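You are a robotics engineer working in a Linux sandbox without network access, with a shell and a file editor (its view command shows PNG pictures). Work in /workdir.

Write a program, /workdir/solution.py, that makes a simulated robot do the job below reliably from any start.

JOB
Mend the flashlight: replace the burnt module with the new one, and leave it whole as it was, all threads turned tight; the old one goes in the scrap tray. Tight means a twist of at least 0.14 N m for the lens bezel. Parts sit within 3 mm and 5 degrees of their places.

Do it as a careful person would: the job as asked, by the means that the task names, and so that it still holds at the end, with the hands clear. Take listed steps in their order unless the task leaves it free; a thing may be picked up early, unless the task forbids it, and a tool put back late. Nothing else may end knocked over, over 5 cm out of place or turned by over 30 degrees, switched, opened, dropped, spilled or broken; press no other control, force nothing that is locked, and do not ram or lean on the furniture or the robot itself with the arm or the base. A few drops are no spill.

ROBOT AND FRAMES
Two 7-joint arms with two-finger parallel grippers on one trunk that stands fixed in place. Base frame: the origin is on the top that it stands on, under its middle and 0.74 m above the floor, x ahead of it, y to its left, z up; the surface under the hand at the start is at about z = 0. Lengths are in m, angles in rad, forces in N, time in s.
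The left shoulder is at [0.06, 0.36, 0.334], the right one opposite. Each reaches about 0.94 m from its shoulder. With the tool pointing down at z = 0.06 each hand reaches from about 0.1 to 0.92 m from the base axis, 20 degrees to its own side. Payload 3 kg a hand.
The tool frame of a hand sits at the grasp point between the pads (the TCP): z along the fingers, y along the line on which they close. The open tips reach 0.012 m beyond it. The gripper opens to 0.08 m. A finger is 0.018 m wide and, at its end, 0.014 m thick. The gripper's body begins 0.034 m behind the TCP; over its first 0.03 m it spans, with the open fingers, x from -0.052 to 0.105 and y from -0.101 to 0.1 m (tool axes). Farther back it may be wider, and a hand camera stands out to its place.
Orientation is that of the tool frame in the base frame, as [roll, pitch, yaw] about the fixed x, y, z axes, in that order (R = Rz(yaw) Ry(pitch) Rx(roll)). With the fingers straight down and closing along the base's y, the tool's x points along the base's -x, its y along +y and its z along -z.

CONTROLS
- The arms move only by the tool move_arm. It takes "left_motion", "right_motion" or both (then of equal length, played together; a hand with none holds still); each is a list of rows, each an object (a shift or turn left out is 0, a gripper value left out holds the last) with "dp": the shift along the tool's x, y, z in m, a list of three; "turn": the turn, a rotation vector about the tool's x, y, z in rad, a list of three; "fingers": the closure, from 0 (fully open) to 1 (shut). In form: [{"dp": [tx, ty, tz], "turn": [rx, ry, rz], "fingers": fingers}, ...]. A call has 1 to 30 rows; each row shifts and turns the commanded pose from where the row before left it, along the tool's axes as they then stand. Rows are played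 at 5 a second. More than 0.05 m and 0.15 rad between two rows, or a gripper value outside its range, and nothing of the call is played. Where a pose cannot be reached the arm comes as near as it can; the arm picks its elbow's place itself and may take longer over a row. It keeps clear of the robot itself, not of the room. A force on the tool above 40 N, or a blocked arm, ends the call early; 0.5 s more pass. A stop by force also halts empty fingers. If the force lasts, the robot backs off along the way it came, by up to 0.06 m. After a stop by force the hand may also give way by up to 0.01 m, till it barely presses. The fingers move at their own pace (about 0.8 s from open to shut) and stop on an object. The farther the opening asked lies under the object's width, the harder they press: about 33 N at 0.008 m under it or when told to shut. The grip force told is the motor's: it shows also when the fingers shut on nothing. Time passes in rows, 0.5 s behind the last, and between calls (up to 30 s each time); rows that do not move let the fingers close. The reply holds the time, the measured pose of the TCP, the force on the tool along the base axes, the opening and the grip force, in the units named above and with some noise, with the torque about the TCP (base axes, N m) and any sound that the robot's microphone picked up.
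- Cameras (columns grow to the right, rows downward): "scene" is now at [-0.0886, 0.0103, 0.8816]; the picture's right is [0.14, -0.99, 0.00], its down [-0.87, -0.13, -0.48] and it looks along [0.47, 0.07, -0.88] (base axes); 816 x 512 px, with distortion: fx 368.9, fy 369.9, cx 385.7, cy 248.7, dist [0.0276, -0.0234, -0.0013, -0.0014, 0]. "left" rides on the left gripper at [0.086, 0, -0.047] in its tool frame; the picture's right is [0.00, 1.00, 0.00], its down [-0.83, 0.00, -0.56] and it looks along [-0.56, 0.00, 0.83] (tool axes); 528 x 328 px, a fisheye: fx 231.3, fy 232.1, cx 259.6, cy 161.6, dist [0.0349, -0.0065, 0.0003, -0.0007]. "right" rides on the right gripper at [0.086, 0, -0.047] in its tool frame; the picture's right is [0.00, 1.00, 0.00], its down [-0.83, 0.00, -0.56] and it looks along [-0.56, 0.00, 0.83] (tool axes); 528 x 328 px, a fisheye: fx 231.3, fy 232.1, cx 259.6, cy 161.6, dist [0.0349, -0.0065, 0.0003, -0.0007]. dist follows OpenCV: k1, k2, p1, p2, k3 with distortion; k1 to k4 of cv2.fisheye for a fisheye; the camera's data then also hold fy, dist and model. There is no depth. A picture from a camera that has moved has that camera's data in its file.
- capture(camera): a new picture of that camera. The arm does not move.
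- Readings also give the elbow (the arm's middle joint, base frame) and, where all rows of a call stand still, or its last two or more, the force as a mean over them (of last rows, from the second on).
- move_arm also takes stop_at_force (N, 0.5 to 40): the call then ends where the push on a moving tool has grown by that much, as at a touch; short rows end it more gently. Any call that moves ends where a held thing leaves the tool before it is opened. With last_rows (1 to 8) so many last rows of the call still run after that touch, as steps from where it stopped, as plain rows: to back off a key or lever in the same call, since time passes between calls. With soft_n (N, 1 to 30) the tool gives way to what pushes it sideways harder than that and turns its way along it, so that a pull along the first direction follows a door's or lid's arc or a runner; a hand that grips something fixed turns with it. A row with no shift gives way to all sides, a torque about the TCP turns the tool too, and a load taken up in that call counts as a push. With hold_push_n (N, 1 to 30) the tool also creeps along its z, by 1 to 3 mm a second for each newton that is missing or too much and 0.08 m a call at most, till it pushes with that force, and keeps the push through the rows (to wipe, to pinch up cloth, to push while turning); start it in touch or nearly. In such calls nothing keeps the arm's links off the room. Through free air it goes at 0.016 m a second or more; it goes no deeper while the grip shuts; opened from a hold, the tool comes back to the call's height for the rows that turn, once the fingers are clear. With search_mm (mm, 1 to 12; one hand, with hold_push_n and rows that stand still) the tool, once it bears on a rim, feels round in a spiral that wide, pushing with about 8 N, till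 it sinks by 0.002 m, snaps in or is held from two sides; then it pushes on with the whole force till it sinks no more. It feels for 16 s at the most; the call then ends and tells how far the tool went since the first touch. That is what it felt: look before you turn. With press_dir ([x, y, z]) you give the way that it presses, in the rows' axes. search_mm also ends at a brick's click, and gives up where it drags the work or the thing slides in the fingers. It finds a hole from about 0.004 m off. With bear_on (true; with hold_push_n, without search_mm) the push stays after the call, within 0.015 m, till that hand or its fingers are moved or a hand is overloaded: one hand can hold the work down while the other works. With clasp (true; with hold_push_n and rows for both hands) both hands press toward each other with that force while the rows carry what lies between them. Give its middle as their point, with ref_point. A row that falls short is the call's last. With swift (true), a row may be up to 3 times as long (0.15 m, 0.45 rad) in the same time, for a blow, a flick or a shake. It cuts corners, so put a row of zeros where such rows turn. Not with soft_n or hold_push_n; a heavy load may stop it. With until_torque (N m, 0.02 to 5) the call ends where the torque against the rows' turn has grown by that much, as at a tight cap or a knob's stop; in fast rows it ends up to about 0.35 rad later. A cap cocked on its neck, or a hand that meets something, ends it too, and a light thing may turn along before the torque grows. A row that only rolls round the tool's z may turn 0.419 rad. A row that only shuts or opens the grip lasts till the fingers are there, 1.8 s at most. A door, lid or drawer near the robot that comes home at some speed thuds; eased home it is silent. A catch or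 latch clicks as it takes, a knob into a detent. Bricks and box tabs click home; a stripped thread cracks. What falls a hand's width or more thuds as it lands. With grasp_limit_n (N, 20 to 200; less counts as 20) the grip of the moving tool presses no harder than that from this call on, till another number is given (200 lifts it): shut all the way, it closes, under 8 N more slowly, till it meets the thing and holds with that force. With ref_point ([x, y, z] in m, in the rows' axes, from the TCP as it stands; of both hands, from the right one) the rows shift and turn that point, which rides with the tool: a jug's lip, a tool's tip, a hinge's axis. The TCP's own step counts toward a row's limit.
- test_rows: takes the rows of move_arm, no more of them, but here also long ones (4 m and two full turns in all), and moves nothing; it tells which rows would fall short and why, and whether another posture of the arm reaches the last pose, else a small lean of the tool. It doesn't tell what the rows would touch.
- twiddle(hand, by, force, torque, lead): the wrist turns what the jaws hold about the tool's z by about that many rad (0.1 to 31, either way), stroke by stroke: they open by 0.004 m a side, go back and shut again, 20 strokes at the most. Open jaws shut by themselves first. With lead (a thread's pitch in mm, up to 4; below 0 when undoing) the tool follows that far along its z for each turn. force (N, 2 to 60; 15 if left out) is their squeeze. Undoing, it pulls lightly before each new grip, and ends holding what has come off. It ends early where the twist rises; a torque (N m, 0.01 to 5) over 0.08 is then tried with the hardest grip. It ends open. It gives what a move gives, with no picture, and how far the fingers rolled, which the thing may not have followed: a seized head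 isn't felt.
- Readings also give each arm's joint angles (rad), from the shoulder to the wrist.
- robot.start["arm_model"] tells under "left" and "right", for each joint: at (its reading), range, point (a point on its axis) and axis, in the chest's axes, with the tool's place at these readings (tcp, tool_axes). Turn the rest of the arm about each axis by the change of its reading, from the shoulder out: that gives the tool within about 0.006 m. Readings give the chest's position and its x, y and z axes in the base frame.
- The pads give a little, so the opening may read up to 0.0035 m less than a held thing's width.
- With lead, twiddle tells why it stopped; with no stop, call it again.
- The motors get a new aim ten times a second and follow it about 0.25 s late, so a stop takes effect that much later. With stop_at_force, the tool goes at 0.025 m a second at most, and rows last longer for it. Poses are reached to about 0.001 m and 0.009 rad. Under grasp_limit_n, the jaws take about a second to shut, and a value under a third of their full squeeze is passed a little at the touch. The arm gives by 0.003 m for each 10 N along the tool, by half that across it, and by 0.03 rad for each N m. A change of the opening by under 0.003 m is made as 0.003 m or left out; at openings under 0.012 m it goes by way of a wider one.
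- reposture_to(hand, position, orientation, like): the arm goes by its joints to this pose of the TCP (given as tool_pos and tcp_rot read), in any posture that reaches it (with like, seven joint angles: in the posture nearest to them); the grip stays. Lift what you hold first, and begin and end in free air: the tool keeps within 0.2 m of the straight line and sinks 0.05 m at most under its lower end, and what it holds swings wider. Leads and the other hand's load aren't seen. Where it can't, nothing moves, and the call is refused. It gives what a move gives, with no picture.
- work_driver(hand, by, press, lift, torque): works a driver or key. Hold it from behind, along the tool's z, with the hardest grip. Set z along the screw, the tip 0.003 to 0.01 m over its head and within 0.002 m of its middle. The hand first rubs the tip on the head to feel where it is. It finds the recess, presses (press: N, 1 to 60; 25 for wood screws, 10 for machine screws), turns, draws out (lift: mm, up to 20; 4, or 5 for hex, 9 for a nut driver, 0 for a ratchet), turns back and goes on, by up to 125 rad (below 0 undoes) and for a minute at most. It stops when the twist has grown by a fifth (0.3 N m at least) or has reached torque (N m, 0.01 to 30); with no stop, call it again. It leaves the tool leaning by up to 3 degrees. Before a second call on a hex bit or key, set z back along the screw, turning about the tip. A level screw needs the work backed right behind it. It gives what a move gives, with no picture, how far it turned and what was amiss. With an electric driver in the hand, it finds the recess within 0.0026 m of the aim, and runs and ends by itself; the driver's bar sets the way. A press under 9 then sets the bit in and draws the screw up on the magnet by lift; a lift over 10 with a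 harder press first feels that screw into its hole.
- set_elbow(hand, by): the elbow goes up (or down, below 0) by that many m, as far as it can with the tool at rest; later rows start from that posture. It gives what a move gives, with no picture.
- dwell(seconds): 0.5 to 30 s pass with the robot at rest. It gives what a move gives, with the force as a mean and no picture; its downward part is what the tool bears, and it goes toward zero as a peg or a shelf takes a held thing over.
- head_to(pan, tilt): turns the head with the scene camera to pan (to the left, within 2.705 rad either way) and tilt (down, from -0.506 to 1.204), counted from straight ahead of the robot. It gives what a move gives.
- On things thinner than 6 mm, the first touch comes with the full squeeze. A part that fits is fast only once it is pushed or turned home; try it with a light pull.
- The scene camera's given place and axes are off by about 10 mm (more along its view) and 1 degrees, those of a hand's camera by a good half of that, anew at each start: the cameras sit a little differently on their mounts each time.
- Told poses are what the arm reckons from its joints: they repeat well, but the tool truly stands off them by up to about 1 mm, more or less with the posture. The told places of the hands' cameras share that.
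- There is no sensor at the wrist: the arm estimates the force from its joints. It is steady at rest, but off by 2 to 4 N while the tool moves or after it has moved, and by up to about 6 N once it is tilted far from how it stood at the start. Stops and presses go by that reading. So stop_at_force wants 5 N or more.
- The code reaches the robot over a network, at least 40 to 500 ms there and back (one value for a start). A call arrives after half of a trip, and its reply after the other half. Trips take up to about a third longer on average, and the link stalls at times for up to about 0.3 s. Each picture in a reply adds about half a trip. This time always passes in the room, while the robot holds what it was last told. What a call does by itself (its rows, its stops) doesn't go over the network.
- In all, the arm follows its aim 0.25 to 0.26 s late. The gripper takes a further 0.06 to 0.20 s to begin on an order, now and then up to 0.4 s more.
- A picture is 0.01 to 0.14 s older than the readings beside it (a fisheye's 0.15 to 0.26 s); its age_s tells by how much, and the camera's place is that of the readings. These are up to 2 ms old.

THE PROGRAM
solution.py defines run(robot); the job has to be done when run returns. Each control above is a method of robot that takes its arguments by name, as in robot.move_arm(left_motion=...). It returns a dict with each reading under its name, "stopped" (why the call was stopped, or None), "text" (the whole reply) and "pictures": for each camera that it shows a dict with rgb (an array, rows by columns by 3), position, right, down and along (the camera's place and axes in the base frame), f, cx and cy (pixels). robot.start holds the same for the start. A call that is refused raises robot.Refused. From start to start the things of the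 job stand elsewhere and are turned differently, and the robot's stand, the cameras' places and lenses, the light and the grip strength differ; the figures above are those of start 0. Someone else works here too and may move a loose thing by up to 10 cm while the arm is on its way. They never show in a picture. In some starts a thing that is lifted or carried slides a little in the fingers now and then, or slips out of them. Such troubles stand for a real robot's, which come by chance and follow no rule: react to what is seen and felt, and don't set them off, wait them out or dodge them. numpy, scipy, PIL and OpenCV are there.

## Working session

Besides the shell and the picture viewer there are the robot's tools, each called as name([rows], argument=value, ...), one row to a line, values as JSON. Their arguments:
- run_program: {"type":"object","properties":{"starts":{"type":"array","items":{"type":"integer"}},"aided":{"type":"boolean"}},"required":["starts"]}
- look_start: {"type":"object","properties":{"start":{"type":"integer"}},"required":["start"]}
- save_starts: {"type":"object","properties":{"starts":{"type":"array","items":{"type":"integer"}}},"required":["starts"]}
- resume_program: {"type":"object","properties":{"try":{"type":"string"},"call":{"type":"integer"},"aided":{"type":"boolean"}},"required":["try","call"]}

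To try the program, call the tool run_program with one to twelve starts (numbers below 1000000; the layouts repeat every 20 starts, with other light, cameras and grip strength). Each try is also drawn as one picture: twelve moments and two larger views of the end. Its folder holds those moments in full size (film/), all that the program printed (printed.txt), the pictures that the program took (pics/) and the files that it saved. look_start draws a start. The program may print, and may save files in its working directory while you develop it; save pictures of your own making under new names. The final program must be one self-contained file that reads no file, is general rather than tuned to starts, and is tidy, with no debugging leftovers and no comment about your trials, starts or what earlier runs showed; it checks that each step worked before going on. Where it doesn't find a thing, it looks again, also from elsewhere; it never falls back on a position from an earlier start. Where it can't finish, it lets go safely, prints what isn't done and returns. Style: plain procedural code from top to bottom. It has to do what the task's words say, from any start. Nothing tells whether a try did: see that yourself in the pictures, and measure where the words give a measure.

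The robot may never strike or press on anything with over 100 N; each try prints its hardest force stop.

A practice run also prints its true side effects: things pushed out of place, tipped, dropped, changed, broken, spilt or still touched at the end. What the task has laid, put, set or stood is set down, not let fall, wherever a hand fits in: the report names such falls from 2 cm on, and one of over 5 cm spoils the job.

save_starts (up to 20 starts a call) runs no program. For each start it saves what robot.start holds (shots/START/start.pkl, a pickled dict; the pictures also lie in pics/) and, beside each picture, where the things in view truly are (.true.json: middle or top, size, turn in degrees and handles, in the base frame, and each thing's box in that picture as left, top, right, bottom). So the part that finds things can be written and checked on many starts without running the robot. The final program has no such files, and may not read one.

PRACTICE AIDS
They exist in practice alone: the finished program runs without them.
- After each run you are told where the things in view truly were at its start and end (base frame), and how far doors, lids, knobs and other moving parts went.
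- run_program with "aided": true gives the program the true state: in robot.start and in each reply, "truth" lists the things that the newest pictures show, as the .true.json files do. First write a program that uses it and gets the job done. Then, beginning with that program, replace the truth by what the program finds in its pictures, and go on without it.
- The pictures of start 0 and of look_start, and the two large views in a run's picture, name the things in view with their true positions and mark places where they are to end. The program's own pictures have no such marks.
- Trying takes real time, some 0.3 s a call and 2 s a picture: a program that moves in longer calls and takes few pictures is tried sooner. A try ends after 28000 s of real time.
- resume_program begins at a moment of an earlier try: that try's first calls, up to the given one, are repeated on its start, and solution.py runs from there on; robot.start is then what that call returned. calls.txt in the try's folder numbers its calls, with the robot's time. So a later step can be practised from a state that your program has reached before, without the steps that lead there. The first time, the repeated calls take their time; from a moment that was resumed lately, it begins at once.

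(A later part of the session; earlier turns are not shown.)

View /workdir/my/s1.png

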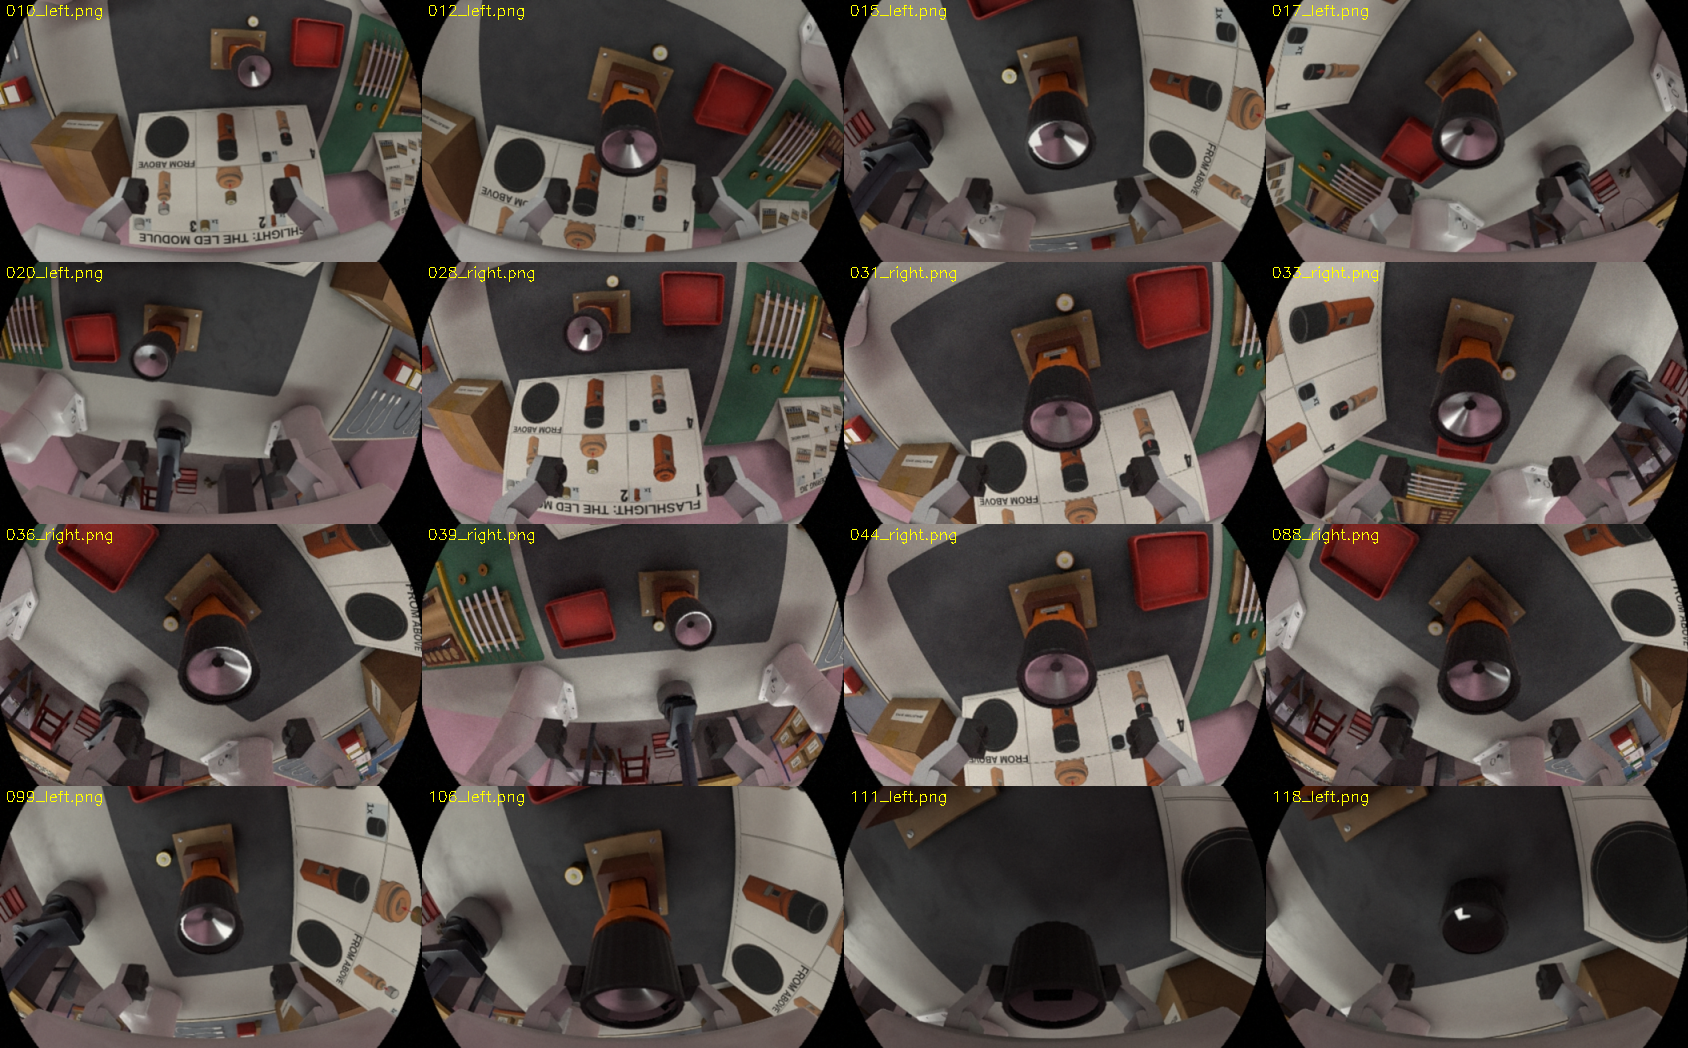

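View /workdir/my/s2.png

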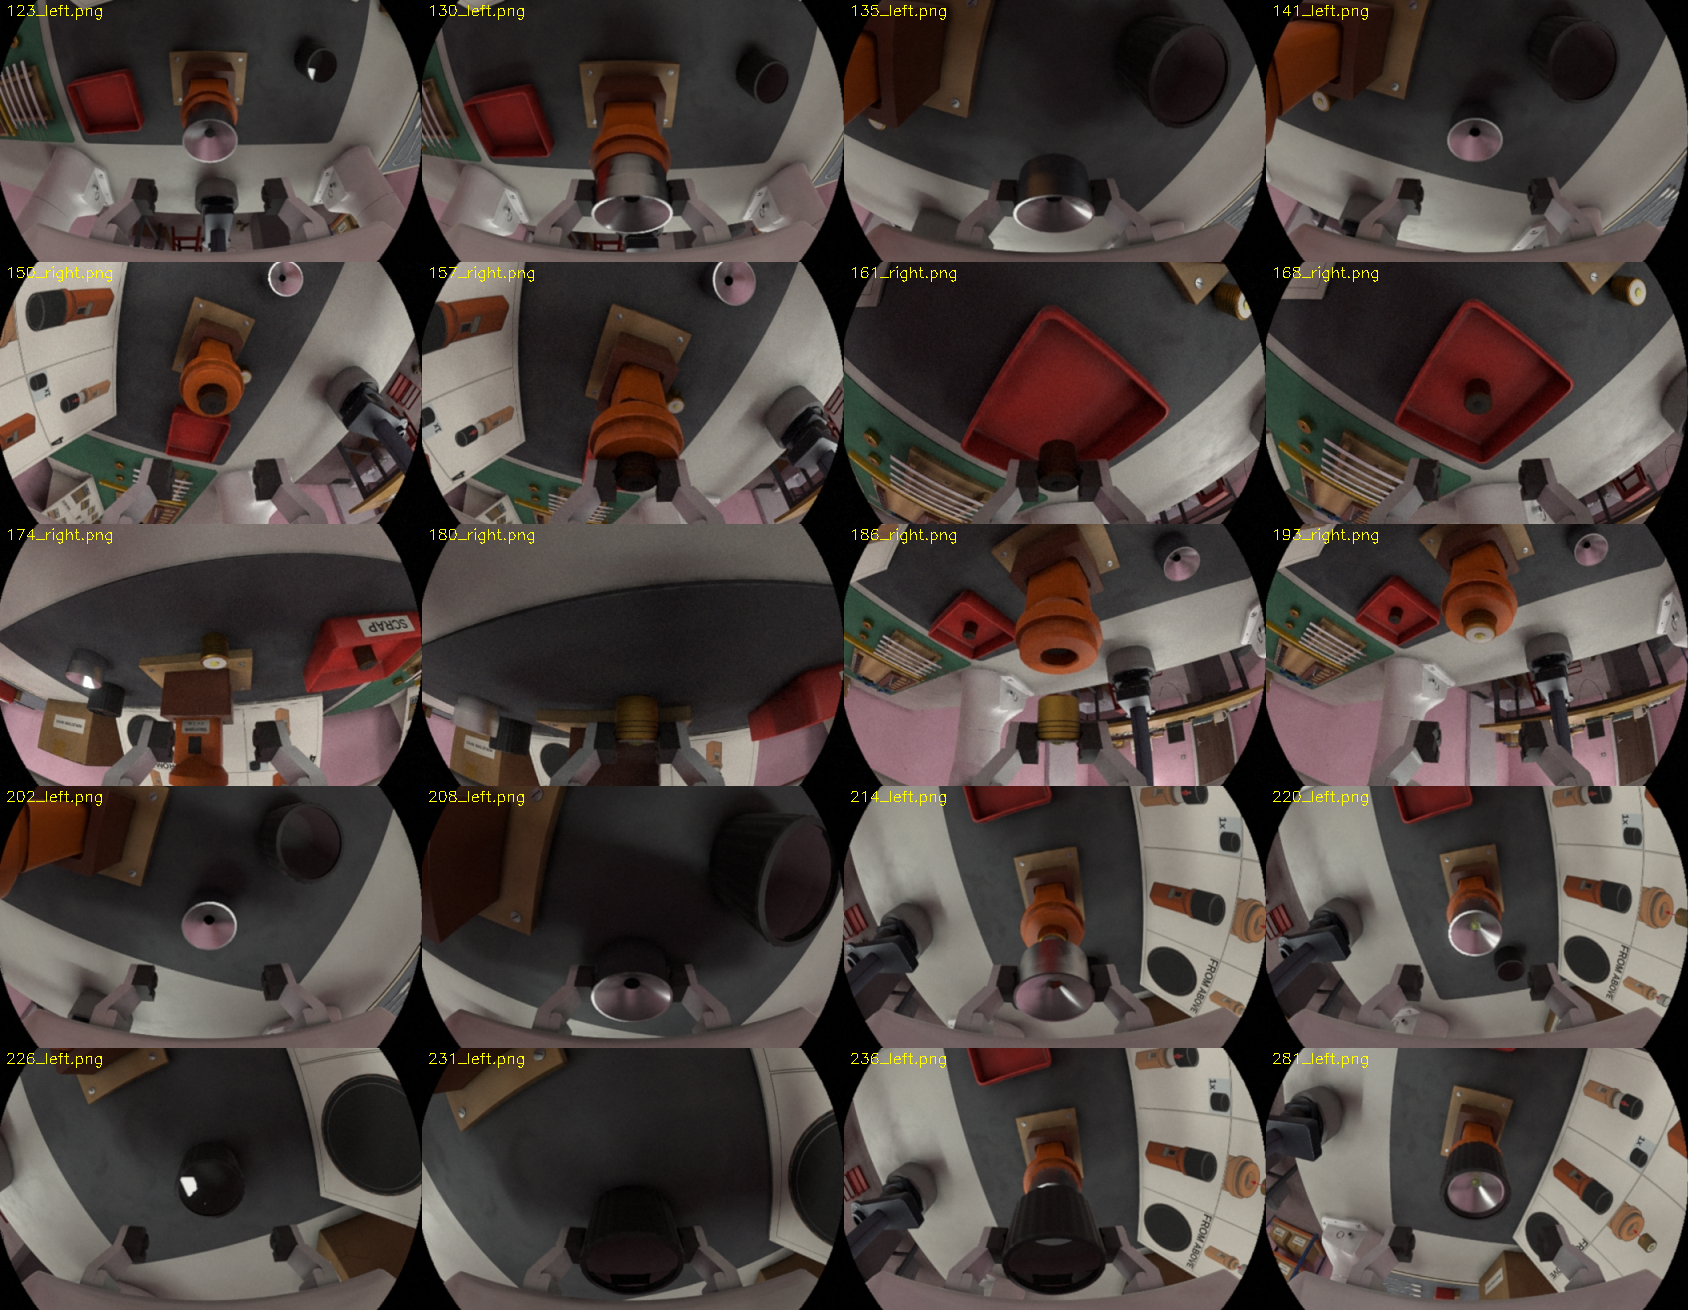

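run_program(starts=[22,23,24,25,26,27,28,29,30,32,33,35], aided=true)

```text
start 22: the program ran to its end; ended at 386 s after 247 calls; force stops 0; side effects: none; picture: runs/017_start22/film.png
truly, at the start (base frame, m): new module middle [0.235, 0.075, 0.013], turned 137.0 degrees; reflector middle [0.325, 0.07, 0.144], turned -90.0 degrees; lens bezel middle [0.325, 0.07, 0.142], turned -90.0 degrees; burnt module middle [0.325, 0.07, 0.131], turned -90.0 degrees; scrap tray top [0.403, -0.079, 0.006], turned -113.0 degrees; carton of reflectors middle [0.59, -0.335, 0.075], turned -94.0 degrees; flashlight leaflet middle [0.624, 0.053, 0.135], turned -87.0 degrees; brass thumb nut middle [0.44, 0.44, 0.009], turned -90.0 degrees; short led strip middle [0.31, 0.412, 0.027], turned 180.0 degrees; flashlight middle [0.325, 0.07, 0.071], turned -90.0 degrees; short led strip middle [0.31, 0.443, 0.027], turned 180.0 degrees; short led strip middle [0.31, 0.474, 0.027], turned 180.0 degrees; brass thumb nut middle [0.44, 0.515, 0.009], turned -90.0 degrees; short led strip middle [0.31, 0.505, 0.027], turned 180.0 degrees; scrap tray middle [0.403, -0.079, 0.016], turned -113.0 degrees; short led strip middle [0.31, 0.536, 0.027], turned 180.0 degrees
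truly, at the end (base frame, m): new module middle [0.325, 0.07, 0.131], turned -126.0 degrees; reflector middle [0.325, 0.071, 0.144], turned -121.0 degrees; lens bezel middle [0.325, 0.07, 0.142], turned -20.0 degrees; burnt module middle [0.402, -0.08, 0.017], turned -90.0 degrees; scrap tray top [0.403, -0.079, 0.006], turned -113.0 degrees; red work lamp middle [0.365, -0.57, 0.028], turned -90.0 degrees; short led strip middle [0.31, 0.536, 0.027], turned 180.0 degrees; yellow work lamp middle [0.365, -0.675, 0.028], turned -90.0 degrees; short led strip middle [0.31, 0.505, 0.027], turned 180.0 degrees; pressure bar middle [0.365, 0.592, 0.009], turned 0.0 degrees; brass thumb nut middle [0.44, 0.515, 0.009], turned -90.0 degrees; short led strip middle [0.31, 0.474, 0.027], turned 180.0 degrees; short led strip middle [0.31, 0.443, 0.027], turned 180.0 degrees; brass thumb nut middle [0.44, 0.44, 0.009], turned -90.0 degrees; short led strip middle [0.31, 0.412, 0.027], turned 180.0 degrees; jig leaflet middle [0.634, 0.79, 0.135], turned -90.0 degrees

start 23: the program ran to its end; ended at 524 s after 251 calls; force stops 0; side effects: none; picture: runs/017_start23/film.png
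truly, at the start (base frame, m): new module middle [0.384, -0.104, 0.013], turned -23.0 degrees; reflector middle [0.325, -0.03, 0.144], turned -90.0 degrees; lens bezel middle [0.325, -0.03, 0.142], turned -90.0 degrees; burnt module middle [0.325, -0.03, 0.131], turned -90.0 degrees; scrap tray top [0.337, 0.153, 0.006], turned -80.0 degrees; flashlight leaflet middle [0.553, -0.003, 0.135], turned -81.0 degrees; flashlight middle [0.325, -0.03, 0.071], turned -90.0 degrees; carton of reflectors middle [0.59, -0.435, 0.075], turned -94.0 degrees; brass thumb nut middle [0.44, 0.34, 0.009], turned -90.0 degrees; scrap tray middle [0.337, 0.153, 0.016], turned -80.0 degrees; short led strip middle [0.309, 0.312, 0.027], turned 180.0 degrees; short led strip middle [0.309, 0.343, 0.027], turned 180.0 degrees; short led strip middle [0.309, 0.374, 0.027], turned 180.0 degrees; brass thumb nut middle [0.44, 0.415, 0.009], turned -90.0 degrees; short led strip middle [0.309, 0.405, 0.027], turned 180.0 degrees; short led strip middle [0.309, 0.436, 0.027], turned 180.0 degrees
truly, at the end (base frame, m): new module middle [0.325, -0.03, 0.131], turned -113.0 degrees; reflector middle [0.325, -0.03, 0.144], turned -21.0 degrees; lens bezel middle [0.325, -0.03, 0.142], turned 7.0 degrees; burnt module middle [0.338, 0.153, 0.017], turned -109.0 degrees; scrap tray top [0.337, 0.153, 0.006], turned -80.0 degrees; red work lamp middle [0.365, -0.67, 0.028], turned -90.0 degrees; pressure bar middle [0.365, 0.492, 0.009], turned 0.0 degrees; carton of reflectors middle [0.59, -0.435, 0.075], turned -94.0 degrees; jig leaflet middle [0.634, 0.69, 0.135], turned -90.0 degrees; short led strip middle [0.309, 0.436, 0.027], turned 180.0 degrees; short led strip middle [0.309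, 0.405, 0.027], turned 180.0 degrees; yellow work lamp middle [0.365, -0.775, 0.028], turned -90.0 degrees; brass thumb nut middle [0.44, 0.415, 0.009], turned -90.0 degrees; short led strip middle [0.309, 0.374, 0.027], turned 180.0 degrees

start 24: the program ran to its end; ended at 372 s after 228 calls; force stops 0; side effects: none; picture: runs/017_start24/film.png
truly, at the start (base frame, m): new module middle [0.235, -0.133, 0.013], turned 133.0 degrees; reflector middle [0.325, -0.13, 0.144], turned -90.0 degrees; lens bezel middle [0.325, -0.13, 0.142], turned -90.0 degrees; burnt module middle [0.325, -0.13, 0.131], turned -90.0 degrees; scrap tray top [0.392, 0.035, 0.006], turned -102.0 degrees; flashlight leaflet middle [0.597, -0.146, 0.135], turned -97.0 degrees; flashlight middle [0.325, -0.13, 0.071], turned -90.0 degrees; scrap tray middle [0.392, 0.035, 0.016], turned -102.0 degrees; carton of reflectors middle [0.59, -0.535, 0.075], turned -94.0 degrees
truly, at the end (base frame, m): new module middle [0.325, -0.13, 0.131], turned 21.0 degrees; reflector middle [0.326, -0.13, 0.144], turned -91.0 degrees; lens bezel middle [0.325, -0.13, 0.142], turned 42.0 degrees; burnt module middle [0.392, 0.035, 0.017], turned -49.0 degrees; scrap tray top [0.392, 0.035, 0.006], turned -102.0 degrees; carton of reflectors middle [0.59, -0.535, 0.075], turned -94.0 degrees; jig leaflet middle [0.634, 0.59, 0.135], turned -90.0 degrees; red work lamp middle [0.365, -0.77, 0.028], turned -90.0 degrees; pressure bar middle [0.365, 0.392, 0.009], turned 0.0 degrees

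start 25: the program ran to its end; ended at 393 s after 226 calls; force stops 0; side effects: none; picture: runs/017_start25/film.png
truly, at the start (base frame, m): new module middle [0.435, -0.025, 0.013], turned -78.0 degrees; reflector middle [0.325, -0.03, 0.144], turned -90.0 degrees; lens bezel middle [0.325, -0.03, 0.142], turned -90.0 degrees; burnt module middle [0.325, -0.03, 0.131], turned -90.0 degrees; scrap tray top [0.294, 0.091, 0.006], turned -73.0 degrees; flashlight leaflet middle [0.616, -0.043, 0.135], turned -96.0 degrees; carton of reflectors middle [0.59, -0.435, 0.075], turned -94.0 degrees; flashlight middle [0.325, -0.03, 0.071], turned -90.0 degrees; brass thumb nut middle [0.44, 0.34, 0.009], turned -90.0 degrees
truly, at the end (base frame, m): new module middle [0.325, -0.03, 0.131], turned -40.0 degrees; reflector middle [0.325, -0.03, 0.144], turned -12.0 degrees; lens bezel middle [0.325, -0.03, 0.142], turned 20.0 degrees; burnt module middle [0.294, 0.09, 0.017], turned -99.0 degrees; scrap tray top [0.294, 0.091, 0.006], turned -73.0 degrees; red work lamp middle [0.365, -0.67, 0.028], turned -90.0 degrees; pressure bar middle [0.365, 0.492, 0.009], turned 0.0 degrees; jig leaflet middle [0.634, 0.69, 0.135], turned -90.0 degrees; carton of reflectors middle [0.59, -0.435, 0.075], turned -94.0 degrees; short led strip middle [0.309, 0.436, 0.027], turned 180.0 degrees; short led strip middle [0.309, 0.405, 0.027], turned 180.0 degrees; yellow work lamp middle [0.365, -0.775, 0.028], turned -90.0 degrees; brass thumb nut middle [0.44, 0.415, 0.009], turned -90.0 degrees; short led strip middle [0.309, 0.374, 0.027], turned 180.0 degrees; short led strip middle [0.309, 0.343, 0.027], turned 180.0 degrees

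start 26: the program ran to its end; ended at 396 s after 226 calls; force stops 0; side effects: none; picture: runs/017_start26/film.png
truly, at the start (base frame, m): new module middle [0.272, -0.005, 0.013], turned 54.0 degrees; reflector middle [0.325, 0.07, 0.144], turned -90.0 degrees; lens bezel middle [0.325, 0.07, 0.142], turned -90.0 degrees; burnt module middle [0.325, 0.07, 0.131], turned -90.0 degrees; scrap tray top [0.427, 0.153, 0.006], turned -93.0 degrees; carton of reflectors middle [0.59, -0.335, 0.075], turned -94.0 degrees; flashlight leaflet middle [0.612, 0.044, 0.135], turned -91.0 degrees; brass thumb nut middle [0.44, 0.44, 0.009], turned -90.0 degrees; brass thumb nut middle [0.44, 0.515, 0.009], turned -90.0 degrees
truly, at the end (base frame, m): new module middle [0.325, 0.07, 0.131], turned 66.0 degrees; reflector middle [0.325, 0.071, 0.144], turned -92.0 degrees; lens bezel middle [0.325, 0.07, 0.142], turned 8.0 degrees; burnt module middle [0.427, 0.153, 0.017], turned 170.0 degrees; scrap tray top [0.427, 0.153, 0.006], turned -93.0 degrees; red work lamp middle [0.365, -0.57, 0.028], turned -90.0 degrees; short led strip middle [0.309, 0.536, 0.027], turned 180.0 degrees; yellow work lamp middle [0.365, -0.675, 0.028], turned -90.0 degrees; short led strip middle [0.309, 0.505, 0.027], turned 180.0 degrees; pressure bar middle [0.365, 0.592, 0.009], turned 0.0 degrees; brass thumb nut middle [0.44, 0.515, 0.009], turned -90.0 degrees; short led strip middle [0.309, 0.474, 0.027], turned 180.0 degrees; short led strip middle [0.309, 0.443, 0.027], turned 180.0 degrees; brass thumb nut middle [0.44, 0.44, 0.009], turned -90.0 degrees; short led strip middle [0.309, 0.412, 0.027], turned 180.0 degrees; jig leaflet middle [0.634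, 0.79, 0.135], turned -90.0 degrees

start 27: the program ran to its end; ended at 450 s after 238 calls; force stops 0; side effects: none; picture: runs/017_start27/film.png
truly, at the start (base frame, m): new module middle [0.315, -0.191, 0.013], turned 102.0 degrees; reflector middle [0.325, -0.03, 0.144], turned -90.0 degrees; lens bezel middle [0.325, -0.03, 0.142], turned -90.0 degrees; burnt module middle [0.325, -0.03, 0.131], turned -90.0 degrees; scrap tray top [0.357, 0.094, 0.006], turned -105.0 degrees; flashlight leaflet middle [0.584, -0.001, 0.135], turned -97.0 degrees; brass thumb nut middle [0.44, 0.34, 0.009], turned -90.0 degrees; carton of reflectors middle [0.59, -0.435, 0.075], turned -94.0 degrees; scrap tray middle [0.357, 0.094, 0.016], turned -105.0 degrees; flashlight middle [0.325, -0.03, 0.071], turned -90.0 degrees; brass thumb nut middle [0.44, 0.415, 0.009], turned -90.0 degrees; short led strip middle [0.309, 0.312, 0.027], turned 180.0 degrees; short led strip middle [0.309, 0.343, 0.027], turned 180.0 degrees
truly, at the end (base frame, m): new module middle [0.325, -0.03, 0.131], turned 130.0 degrees; reflector middle [0.325, -0.03, 0.144], turned 67.0 degrees; lens bezel middle [0.325, -0.03, 0.142], turned 1.0 degrees; burnt module middle [0.357, 0.094, 0.017], turned 32.0 degrees; scrap tray top [0.357, 0.094, 0.006], turned -105.0 degrees; red work lamp middle [0.365, -0.67, 0.028], turned -90.0 degrees; carton of reflectors middle [0.59, -0.435, 0.075], turned -94.0 degrees; pressure bar middle [0.365, 0.492, 0.009], turned 0.0 degrees; jig leaflet middle [0.634, 0.69, 0.135], turned -90.0 degrees; short led strip middle [0.309, 0.436, 0.027], turned 180.0 degrees; yellow work lamp middle [0.365, -0.775, 0.028], turned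 -90.0 degrees; short led strip middle [0.309, 0.405, 0.027], turned 180.0 degrees; brass thumb nut middle [0.44, 0.415, 0.009], turned -90.0 degrees; short led strip middle [0.309, 0.374, 0.027], turned 180.0 degrees

start 28: the program ran to its end; ended at 396 s after 231 calls; force stops 0; side effects: none; picture: runs/017_start28/film.png
truly, at the start (base frame, m): new module middle [0.326, -0.158, 0.013], turned 73.0 degrees; reflector middle [0.325, -0.03, 0.144], turned -90.0 degrees; lens bezel middle [0.325, -0.03, 0.142], turned -90.0 degrees; burnt module middle [0.325, -0.03, 0.131], turned -90.0 degrees; scrap tray top [0.321, 0.148, 0.006], turned -89.0 degrees; carton of reflectors middle [0.59, -0.435, 0.075], turned -94.0 degrees; flashlight leaflet middle [0.565, -0.046, 0.135], turned -91.0 degrees; brass thumb nut middle [0.44, 0.34, 0.009], turned -90.0 degrees; scrap tray middle [0.321, 0.148, 0.016], turned -89.0 degrees; short led strip middle [0.309, 0.312, 0.027], turned 180.0 degrees; flashlight middle [0.325, -0.03, 0.071], turned -90.0 degrees; short led strip middle [0.309, 0.343, 0.027], turned 180.0 degrees; brass thumb nut middle [0.44, 0.415, 0.009], turned -90.0 degrees; short led strip middle [0.309, 0.374, 0.027], turned 180.0 degrees; short led strip middle [0.309, 0.405, 0.027], turned 180.0 degrees; short led strip middle [0.309, 0.436, 0.027], turned 180.0 degrees
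truly, at the end (base frame, m): new module middle [0.325, -0.03, 0.131], turned -147.0 degrees; reflector middle [0.325, -0.03, 0.144], turned -91.0 degrees; lens bezel middle [0.325, -0.03, 0.142], turned 3.0 degrees; burnt module middle [0.321, 0.149, 0.017], turned -50.0 degrees; scrap tray top [0.321, 0.148, 0.006], turned -89.0 degrees; red work lamp middle [0.365, -0.67, 0.028], turned -90.0 degrees; pressure bar middle [0.365, 0.492, 0.009], turned 0.0 degrees; jig leaflet middle [0.634, 0.69, 0.135], turned -90.0 degrees; carton of reflectors middle [0.59, -0.435, 0.075], turned -94.0 degrees; short led strip middle [0.309, 0.436, 0.027], turned 180.0 degrees; short led strip middle [0.309, 0.405, 0.027], turned 180.0 degrees; yellow work lamp middle [0.365, -0.775, 0.028], turned -90.0 degrees; brass thumb nut middle [0.44, 0.415, 0.009], turned -90.0 degrees; short led strip middle [0.309, 0.374, 0.027], turned 180.0 degrees

start 29: the program ran to its end; ended at 389 s after 231 calls; force stops 0; side effects: none; picture: runs/017_start29/film.png
truly, at the start (base frame, m): new module middle [0.282, -0.056, 0.013], turned 17.0 degrees; reflector middle [0.325, 0.02, 0.144], turned -90.0 degrees; lens bezel middle [0.325, 0.02, 0.142], turned -90.0 degrees; burnt module middle [0.325, 0.02, 0.131], turned -90.0 degrees; scrap tray top [0.374, 0.172, 0.006], turned -96.0 degrees; flashlight leaflet middle [0.576, 0.006, 0.135], turned -93.0 degrees; scrap tray middle [0.374, 0.172, 0.016], turned -96.0 degrees; carton of reflectors middle [0.59, -0.385, 0.075], turned -94.0 degrees; flashlight middle [0.325, 0.02, 0.071], turned -90.0 degrees; brass thumb nut middle [0.44, 0.39, 0.009], turned -90.0 degrees; short led strip middle [0.309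, 0.362, 0.027], turned 180.0 degrees; short led strip middle [0.309, 0.393, 0.027], turned 180.0 degrees; short led strip middle [0.309, 0.424, 0.027], turned 180.0 degrees; brass thumb nut middle [0.44, 0.465, 0.009], turned -90.0 degrees; short led strip middle [0.309, 0.455, 0.027], turned 180.0 degrees; short led strip middle [0.309, 0.486, 0.027], turned 180.0 degrees
truly, at the end (base frame, m): new module middle [0.325, 0.02, 0.131], turned 15.0 degrees; reflector middle [0.325, 0.019, 0.144], turned 9.0 degrees; lens bezel middle [0.325, 0.02, 0.142], turned 0.0 degrees; burnt module middle [0.374, 0.172, 0.017], turned -70.0 degrees; scrap tray top [0.374, 0.172, 0.006], turned -96.0 degrees; red work lamp middle [0.365, -0.62, 0.028], turned -90.0 degrees; pressure bar middle [0.365, 0.542, 0.009], turned 0.0 degrees; short led strip middle [0.309, 0.486, 0.027], turned 180.0 degrees; yellow work lamp middle [0.365, -0.725, 0.028], turned -90.0 degrees; short led strip middle [0.309, 0.455, 0.027], turned 180.0 degrees; brass thumb nut middle [0.44, 0.465, 0.009], turned -90.0 degrees; short led strip middle [0.309, 0.424, 0.027], turned 180.0 degrees; jig leaflet middle [0.634, 0.74, 0.135], turned -90.0 degrees; carton of reflectors middle [0.59, -0.385, 0.075], turned -94.0 degrees; short led strip middle [0.309, 0.393, 0.027], turned 180.0 degrees; brass thumb nut middle [0.44, 0.39, 0.009], turned -90.0 degrees

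start 30: the program ran to its end; ended at 383 s after 228 calls; force stops 0; side effects: none; picture: runs/017_start30/film.png
truly, at the start (base frame, m): new module middle [0.35, 0.004, 0.013], turned 168.0 degrees; reflector middle [0.275, 0.07, 0.144], turned -90.0 degrees; lens bezel middle [0.275, 0.07, 0.142], turned -90.0 degrees; burnt module middle [0.275, 0.07, 0.131], turned -90.0 degrees; scrap tray top [0.261, 0.216, 0.006], turned -76.0 degrees; brass thumb nut middle [0.39, 0.44, 0.009], turned -90.0 degrees; flashlight leaflet middle [0.542, 0.062, 0.135], turned -79.0 degrees; short led strip middle [0.259, 0.412, 0.027], turned 180.0 degrees; short led strip middle [0.259, 0.443, 0.027], turned 180.0 degrees; brass thumb nut middle [0.39, 0.515, 0.009], turned -90.0 degrees; short led strip middle [0.259, 0.474, 0.027], turned 180.0 degrees; scrap tray middle [0.261, 0.216, 0.016], turned -76.0 degrees; short led strip middle [0.259, 0.505, 0.027], turned 180.0 degrees; flashlight middle [0.275, 0.07, 0.071], turned -90.0 degrees; carton of reflectors middle [0.54, -0.335, 0.075], turned -94.0 degrees; short led strip middle [0.259, 0.536, 0.027], turned 180.0 degrees
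truly, at the end (base frame, m): new module middle [0.275, 0.07, 0.131], turned 177.0 degrees; reflector middle [0.275, 0.07, 0.144], turned -92.0 degrees; lens bezel middle [0.275, 0.07, 0.142], turned 12.0 degrees; burnt module middle [0.262, 0.216, 0.017], turned -60.0 degrees; scrap tray top [0.261, 0.216, 0.006], turned -76.0 degrees; red work lamp middle [0.315, -0.57, 0.028], turned -90.0 degrees; yellow work lamp middle [0.315, -0.675, 0.028], turned -90.0 degrees; brass thumb nut middle [0.39, 0.515, 0.009], turned -90.0 degrees; short led strip middle [0.259, 0.536, 0.027], turned 180.0 degrees; pressure bar middle [0.315, 0.592, 0.009], turned 0.0 degrees; short led strip middle [0.259, 0.505, 0.027], turned 180.0 degrees; short led strip middle [0.259, 0.474, 0.027], turned 180.0 degrees; brass thumb nut middle [0.39, 0.44, 0.009], turned -90.0 degrees; jig leaflet middle [0.584, 0.79, 0.135], turned -90.0 degrees; short led strip middle [0.259, 0.443, 0.027], turned 180.0 degrees; carton of reflectors middle [0.54, -0.335, 0.075], turned -94.0 degrees

start 32: the program crashed; ended at 352 s after 191 calls; force stops 0; side effects: none; picture: runs/017_start32/film.png
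truly, at the start (base frame, m): new module middle [0.423, 0.044, 0.013], turned -170.0 degrees; reflector middle [0.325, 0.07, 0.144], turned -90.0 degrees; lens bezel middle [0.325, 0.07, 0.142], turned -90.0 degrees; burnt module middle [0.325, 0.07, 0.131], turned -90.0 degrees; scrap tray top [0.236, -0.031, 0.006], turned 175.0 degrees; flashlight leaflet middle [0.57, 0.037, 0.135], turned -91.0 degrees; carton of reflectors middle [0.59, -0.335, 0.075], turned -94.0 degrees; flashlight middle [0.325, 0.07, 0.071], turned -90.0 degrees; brass thumb nut middle [0.44, 0.44, 0.009], turned -90.0 degrees; short led strip middle [0.309, 0.412, 0.027], turned 180.0 degrees; brass thumb nut middle [0.44, 0.515, 0.009], turned -90.0 degrees
truly, at the end (base frame, m): new module middle [0.325, 0.069, 0.131], turned -90.0 degrees; reflector middle [0.326, 0.069, 0.144], turned -90.0 degrees; lens bezel middle [0.325, 0.07, 0.146], turned -115.0 degrees; burnt module middle [0.236, -0.031, 0.017], turned -98.0 degrees; scrap tray top [0.236, -0.031, 0.006], turned 175.0 degrees; flashlight middle [0.325, 0.07, 0.071], turned -90.0 degrees; scrap tray middle [0.236, -0.031, 0.016], turned 175.0 degrees; flashlight leaflet middle [0.57, 0.037, 0.135], turned -91.0 degrees; short led strip middle [0.309, 0.412, 0.027], turned 180.0 degrees; short led strip middle [0.309, 0.536, 0.027], turned 180.0 degrees; short led strip middle [0.309, 0.505, 0.027], turned 180.0 degrees; pressure bar middle [0.365, 0.592, 0.009], turned 0.0 degrees; short led strip middle [0.309, 0.443, 0.027], turned 180.0 degrees; brass thumb nut middle [0.44, 0.515, 0.009], turned -90.0 degrees; short led strip middle [0.309, 0.474, 0.027], turned 180.0 degrees; brass thumb nut middle [0.44, 0.44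, 0.009], turned -90.0 degrees
Traceback (most recent call last):
  File "solution.py", line 497, in run
    bring(job, name, goal)
    ~~~~~^^^^^^^^^^^^^^^^^
  File "solution.py", line 479, in bring
    screw(job, hand)
    ~~~~~^^^^^^^^^^^
  File "solution.py", line 405, in screw
    regrip(job, hand, 2.05, z)
    ~~~~~~^^^^^^^^^^^^^^^^^^^^
  File "solution.py", line 372, in regrip
    settle(job, hand, at_height(job.lamp, z), middle_yaw(hand, job.lamp) + wrist)
    ~~~~~~^^^^^^^^^^^^^^^^^^^^^^^^^^^^^^^^^^^^^^^^^^^^^^^^^^^^^^^^^^^^^^^^^^^^^^^
  File "solution.py", line 128, in settle
    move(job, hand, target, yaw, lean, step=0.005)
    ~~~~^^^^^^^^^^^^^^^^^^^^^^^^^^^^^^^^^^^^^^^^^^
  File "solution.py", line 117, in move
    return play(job, hand, rows_to(job, hand, target, yaw, lean, step, turn), **options)
  File "solution.py", line 90, in play
    job.reading = job.robot.move_arm(**{hand + "_motion": rows[first:first + 30]}, **options)
                  ~~~~~~~~~~~~~~~~~~^^^^^^^^^^^^^^^^^^^^^^^^^^^^^^^^^^^^^^^^^^^^^^^^^^^^^^^^^
Refused: row 1 steps farther than a row can; nothing moved

start 33: the program ran to its end; ended at 470 s after 235 calls; force stops 0; side effects: none; picture: runs/017_start33/film.png
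truly, at the start (base frame, m): new module middle [0.25, -0.028, 0.013], turned 96.0 degrees; reflector middle [0.325, -0.03, 0.144], turned -90.0 degrees; lens bezel middle [0.325, -0.03, 0.142], turned -90.0 degrees; scrap tray top [0.294, 0.122, 0.006], turned -107.0 degrees; carton of reflectors middle [0.59, -0.435, 0.075], turned -94.0 degrees; flashlight leaflet middle [0.588, -0.017, 0.135], turned -93.0 degrees; brass thumb nut middle [0.44, 0.34, 0.009], turned -90.0 degrees
truly, at the end (base frame, m): new module middle [0.325, -0.03, 0.131], turned -44.0 degrees; reflector middle [0.325, -0.03, 0.144], turned -91.0 degrees; lens bezel middle [0.325, -0.03, 0.142], turned 18.0 degrees; burnt module middle [0.294, 0.122, 0.017], turned -59.0 degrees; scrap tray top [0.294, 0.122, 0.006], turned -107.0 degrees; red work lamp middle [0.365, -0.67, 0.028], turned -90.0 degrees; pressure bar middle [0.365, 0.492, 0.009], turned 0.0 degrees; jig leaflet middle [0.634, 0.69, 0.135], turned -90.0 degrees; carton of reflectors middle [0.59, -0.435, 0.075], turned -94.0 degrees; short led strip middle [0.309, 0.436, 0.027], turned 180.0 degrees; yellow work lamp middle [0.365, -0.775, 0.028], turned -90.0 degrees; short led strip middle [0.309, 0.405, 0.027], turned 180.0 degrees; brass thumb nut middle [0.44, 0.415, 0.009], turned -90.0 degrees; short led strip middle [0.309, 0.374, 0.027], turned 180.0 degrees

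start 35: the program ran to its end; ended at 446 s after 248 calls; force stops 0; side effects: none; picture: runs/017_start35/film.png
truly, at the start (base frame, m): new module middle [0.266, -0.047, 0.013], turned 137.0 degrees; reflector middle [0.325, -0.03, 0.144], turned -90.0 degrees; lens bezel middle [0.325, -0.03, 0.142], turned -90.0 degrees; burnt module middle [0.325, -0.03, 0.131], turned -90.0 degrees; scrap tray top [0.299, 0.125, 0.006], turned -91.0 degrees; flashlight leaflet middle [0.547, -0.018, 0.135], turned -101.0 degrees; brass thumb nut middle [0.44, 0.34, 0.009], turned -90.0 degrees; brass thumb nut middle [0.44, 0.415, 0.009], turned -90.0 degrees; carton of reflectors middle [0.59, -0.435, 0.075], turned -94.0 degrees; flashlight middle [0.325, -0.03, 0.071], turned -90.0 degrees
truly, at the end (base frame, m): new module middle [0.325, -0.03, 0.131], turned 92.0 degrees; reflector middle [0.325, -0.031, 0.144], turned -90.0 degrees; lens bezel middle [0.325, -0.03, 0.142], turned 1.0 degrees; burnt module middle [0.299, 0.125, 0.017], turned -79.0 degrees; scrap tray top [0.299, 0.125, 0.006], turned -91.0 degrees; red work lamp middle [0.365, -0.67, 0.028], turned -90.0 degrees; pressure bar middle [0.365, 0.492, 0.009], turned 0.0 degrees; jig leaflet middle [0.634, 0.69, 0.135], turned -90.0 degrees; carton of reflectors middle [0.59, -0.435, 0.075], turned -94.0 degrees; short led strip middle [0.309, 0.436, 0.027], turned 180.0 degrees; short led strip middle [0.309, 0.405, 0.027], turned 180.0 degrees; yellow work lamp middle [0.365, -0.775, 0.028], turned -90.0 degrees; brass thumb nut middle [0.44, 0.415, 0.009], turned -90.0 degrees; short led strip middle [0.309, 0.374, 0.027], turned 180.0 degrees
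```

```bash
cd /workdir; for r in runs/017_*; do echo $r; grep -E "^(LOST|LANDED|SLID|MOVED|BUMP|tight)" $r/log.txt | cut -c1-200; grep -E "^DOWN" $r/log.txt | awk '{printf "%s ", $(NF-1)}'; grep -E "^turned" $r/log.txt | tail -1 | cut -c1-40;  grep -c NOTE $r/log.txt; done
```

```text
runs/017_start22
LOST reflector at [0.2749 0.2306 0.1029]
LANDED reflector [0.274 0.23  0.016] 0
tight 0.48
0.0003 0.0006 0.0007 0.0001 0.0005 -0.0004 turned 18.93 stopped in row 17 (left han
0
runs/017_start23
MOVED reflector [ 0.405 -0.221  0.016] [ 0.4   -0.152  0.016]
tight 0.25
-0.0008 -0.0003 -0.0002 0.0101 0.0006 -0.0008 turned 18.63 stopped in row 15 (left han
0
runs/017_start24
tight 0.42000000000000004
0.0003 -0.0002 0.0001 0.0002 -0.0003 -0.0 turned 18.84 stopped in row 18 (left han
0
runs/017_start25
tight 0.51
0.0001 -0.0001 -0.0001 -0.0003 -0.0002 0.0007 turned 18.94 stopped in row 17 (right ha
0
runs/017_start26
tight 0.43000000000000005
-0.0004 0.0004 -0.0003 -0.0008 -0.0001 -0.0002 turned 18.72 stopped in row 17 (right ha
0
runs/017_start27
tight 0.67
-0.0008 0.0001 -0.0004 -0.0 -0.0001 -0.0002 turned 18.95 stopped in row 18 (right ha
0
runs/017_start28
tight 0.43999999999999995
-0.0004 0.0 0.0002 0.0008 -0.0001 -0.0008 turned 18.8 stopped in row 16 (left hand
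0
runs/017_start29
tight 0.4
0.0002 -0.0001 0.0005 0.0003 -0.0007 0.0001 turned 18.91 stopped in row 18 (right ha
0
runs/017_start30
tight 0.51
0.0005 0.0001 0.0001 -0.0002 -0.0008 -0.0006 turned 18.95 stopped in row 19 (right ha
0
runs/017_start32
-0.0004 -0.0003 0.0002 -0.0003 0.0003 -0.0008 turned 2.0 None
0
runs/017_start33
SLID new module [ 0.0013 -0.0004  0.0019] 0
LOST bezel at [ 0.3749 -0.1889  0.1371]
LANDED bezel [ 0.375 -0.189  0.023] 0
tight 0.43000000000000005
-0.0005 0.0003 -0.0004 -0.0004 -0.0006 -0.0002 turned 18.89 stopped in row 17 (right ha
0
runs/017_start35
MOVED new module [ 0.266 -0.047  0.013] [0.255 0.012 0.013]
MOVED new module [0.255 0.012 0.013] [0.253 0.022 0.013]
LOST new module at [0.2337 0.0216 0.0894]
LANDED new module [0.233 0.022 0.013] 0
tight 0.41
0.0 -0.0001 0.0004 -0.0002 0.0001 0.0001 turned 18.92 stopped in row 18 (left han
0
```

```bash
cd /workdir; tail -22 runs/017_start32/log.txt | cut -c1-260; grep -h NOTE runs/017_*/log.txt | sed 's/.*NOTE//' | cut -c1-200 | sed 's/[0-9.]\+/N/g' | sort | uniq -c | sort -rn | head
```

```text
   mv r 317.9 [0.3712, 0.2388, 0.225] F [-0.8, -0.9, -0.2] Mz 0.13 w 0.0801 q [0.5, 0.7, 0.8, 1.5, -0.6, 1.3, -0.5]  
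   mv r 320.3 [0.3724, 0.2392, 0.0947] F [-1.3, 0.1, 1.3] Mz 0.02 w 0.0801 q [0.6, 0.9, 0.7, 1.6, -0.7, 1.1, -0.4]  
  pic right hover bezel new  [0.325, 0.07, 0.131] 0 | refl [0.326, 0.07, 0.144] 0 | lens [0.375, 0.23, 0.023] 0 | burn [0.236, -0.031, 0.017] 0
   mv r 322.5 [0.374, 0.2327, 0.0558] F [-1.9, -0.1, 0.6] Mz 0.14 w 0.0801 q [0.6, 1.0, 0.7, 1.6, -0.8, 1.0, -0.4]  
   mv r 324.9 [0.3751, 0.2307, 0.0305] F [-1.2, 0.2, -0.1] Mz 0.07 w 0.0801 q [0.6, 1.0, 0.6, 1.5, -0.8, 1.0, -0.4]  
   mv r 325.9 [0.3743, 0.2298, 0.0316] F [-1.1, -0.1, 0.1] Mz 0.12 w 0.0801 q [0.6, 1.0, 0.6, 1.6, -0.8, 1.0, -0.4]  
   mv r 326.9 [0.3755, 0.2301, 0.0302] F [-1.0, 0.0, 0.3] Mz 0.01 w 0.0801 q [0.6, 1.0, 0.6, 1.5, -0.8, 1.0, -0.4]  
   mv r 329.0 [0.3753, 0.2301, 0.0301] F [-1.2, -0.2, 0.4] Mz 0.02 w 0.0556 q [0.6, 1.0, 0.6, 1.5, -0.8, 1.0, -0.4]  
  pic right gripped bezel new  [0.325, 0.07, 0.131] 0 | refl [0.326, 0.07, 0.144] 0 | lens [0.375, 0.23, 0.024] 1 | burn [0.236, -0.031, 0.017] 0
   mv r 331.4 [0.3718, 0.2388, 0.0901] F [-1.9, -1.5, -0.2] Mz 0.03 w 0.0556 q [0.6, 0.9, 0.7, 1.5, -0.8, 1.1, -0.4]  
   mv r 333.8 [0.3724, 0.2386, 0.225] F [-1.0, 0.2, -1.1] Mz -0.02 w 0.0556 q [0.5, 0.7, 0.8, 1.5, -0.6, 1.3, -0.5]  
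   mv r 336.2 [0.3253, 0.0694, 0.2248] F [-0.7, -0.3, -0.9] Mz -0.1 w 0.0556 q [0.0, 0.1, 1.0, 2.2, -0.3, 1.0, -0.5]  
   mv r 337.4 [0.3242, 0.0712, 0.1989] F [-1.6, 0.6, -0.7] Mz -0.06 w 0.0556 q [0.0, 0.2, 1.0, 2.3, -0.4, 0.9, -0.4]  
  pic right held bezel new  [0.325, 0.07, 0.131] 0 | refl [0.326, 0.07, 0.144] 0 | lens [0.324, 0.071, 0.192] 0 | burn [0.236, -0.031, 0.017] 0
   mv r 339.9 [0.3254, 0.0696, 0.1834] F [-2.2, 0.6, 0.2] Mz -0.09 w 0.0556 q [0.1, 0.3, 1.0, 2.3, -0.4, 0.9, -0.4]  
   mv r 340.8 [0.3245, 0.0696, 0.1835] F [-1.9, 0.9, 0.7] Mz -0.03 w 0.0556 q [0.1, 0.3, 1.0, 2.3, -0.4, 0.9, -0.4]  
   mv r 344.3 [0.325, 0.0701, 0.1529] F [-1.1, 0.7, 0.4] Mz 0.04 w 0.0556 q [0.1, 0.3, 0.9, 2.3, -0.5, 0.8, -0.3] STOP stopped in row 13 (right hand): the force on the tool changed by as much as was asked; the 
DOWN bezel -0.0008 True
   mv r 347.1 [0.3246, 0.0725, 0.1519] F [-1.5, 4.0, -1.9] Mz 0.03 w 0.0564 q [0.4, 0.3, 0.6, 2.3, -0.3, 0.8, 1.5]  
turned 2.0 None
   mv r 348.7 [0.3247, 0.0725, 0.1517] F [-1.6, -0.7, 0.3] Mz -0.01 w 0.0723 q [0.4, 0.3, 0.6, 2.3, -0.3, 0.8, 1.5]  
   mv r 351.8 [0.3249, 0.0711, 0.1534] F [-1.6, -0.7, -0.5] Mz -0.07 w 0.0723 q [-0.1, 0.6, 1.2, 2.2, -0.8, 1.0, -2.3]  
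```

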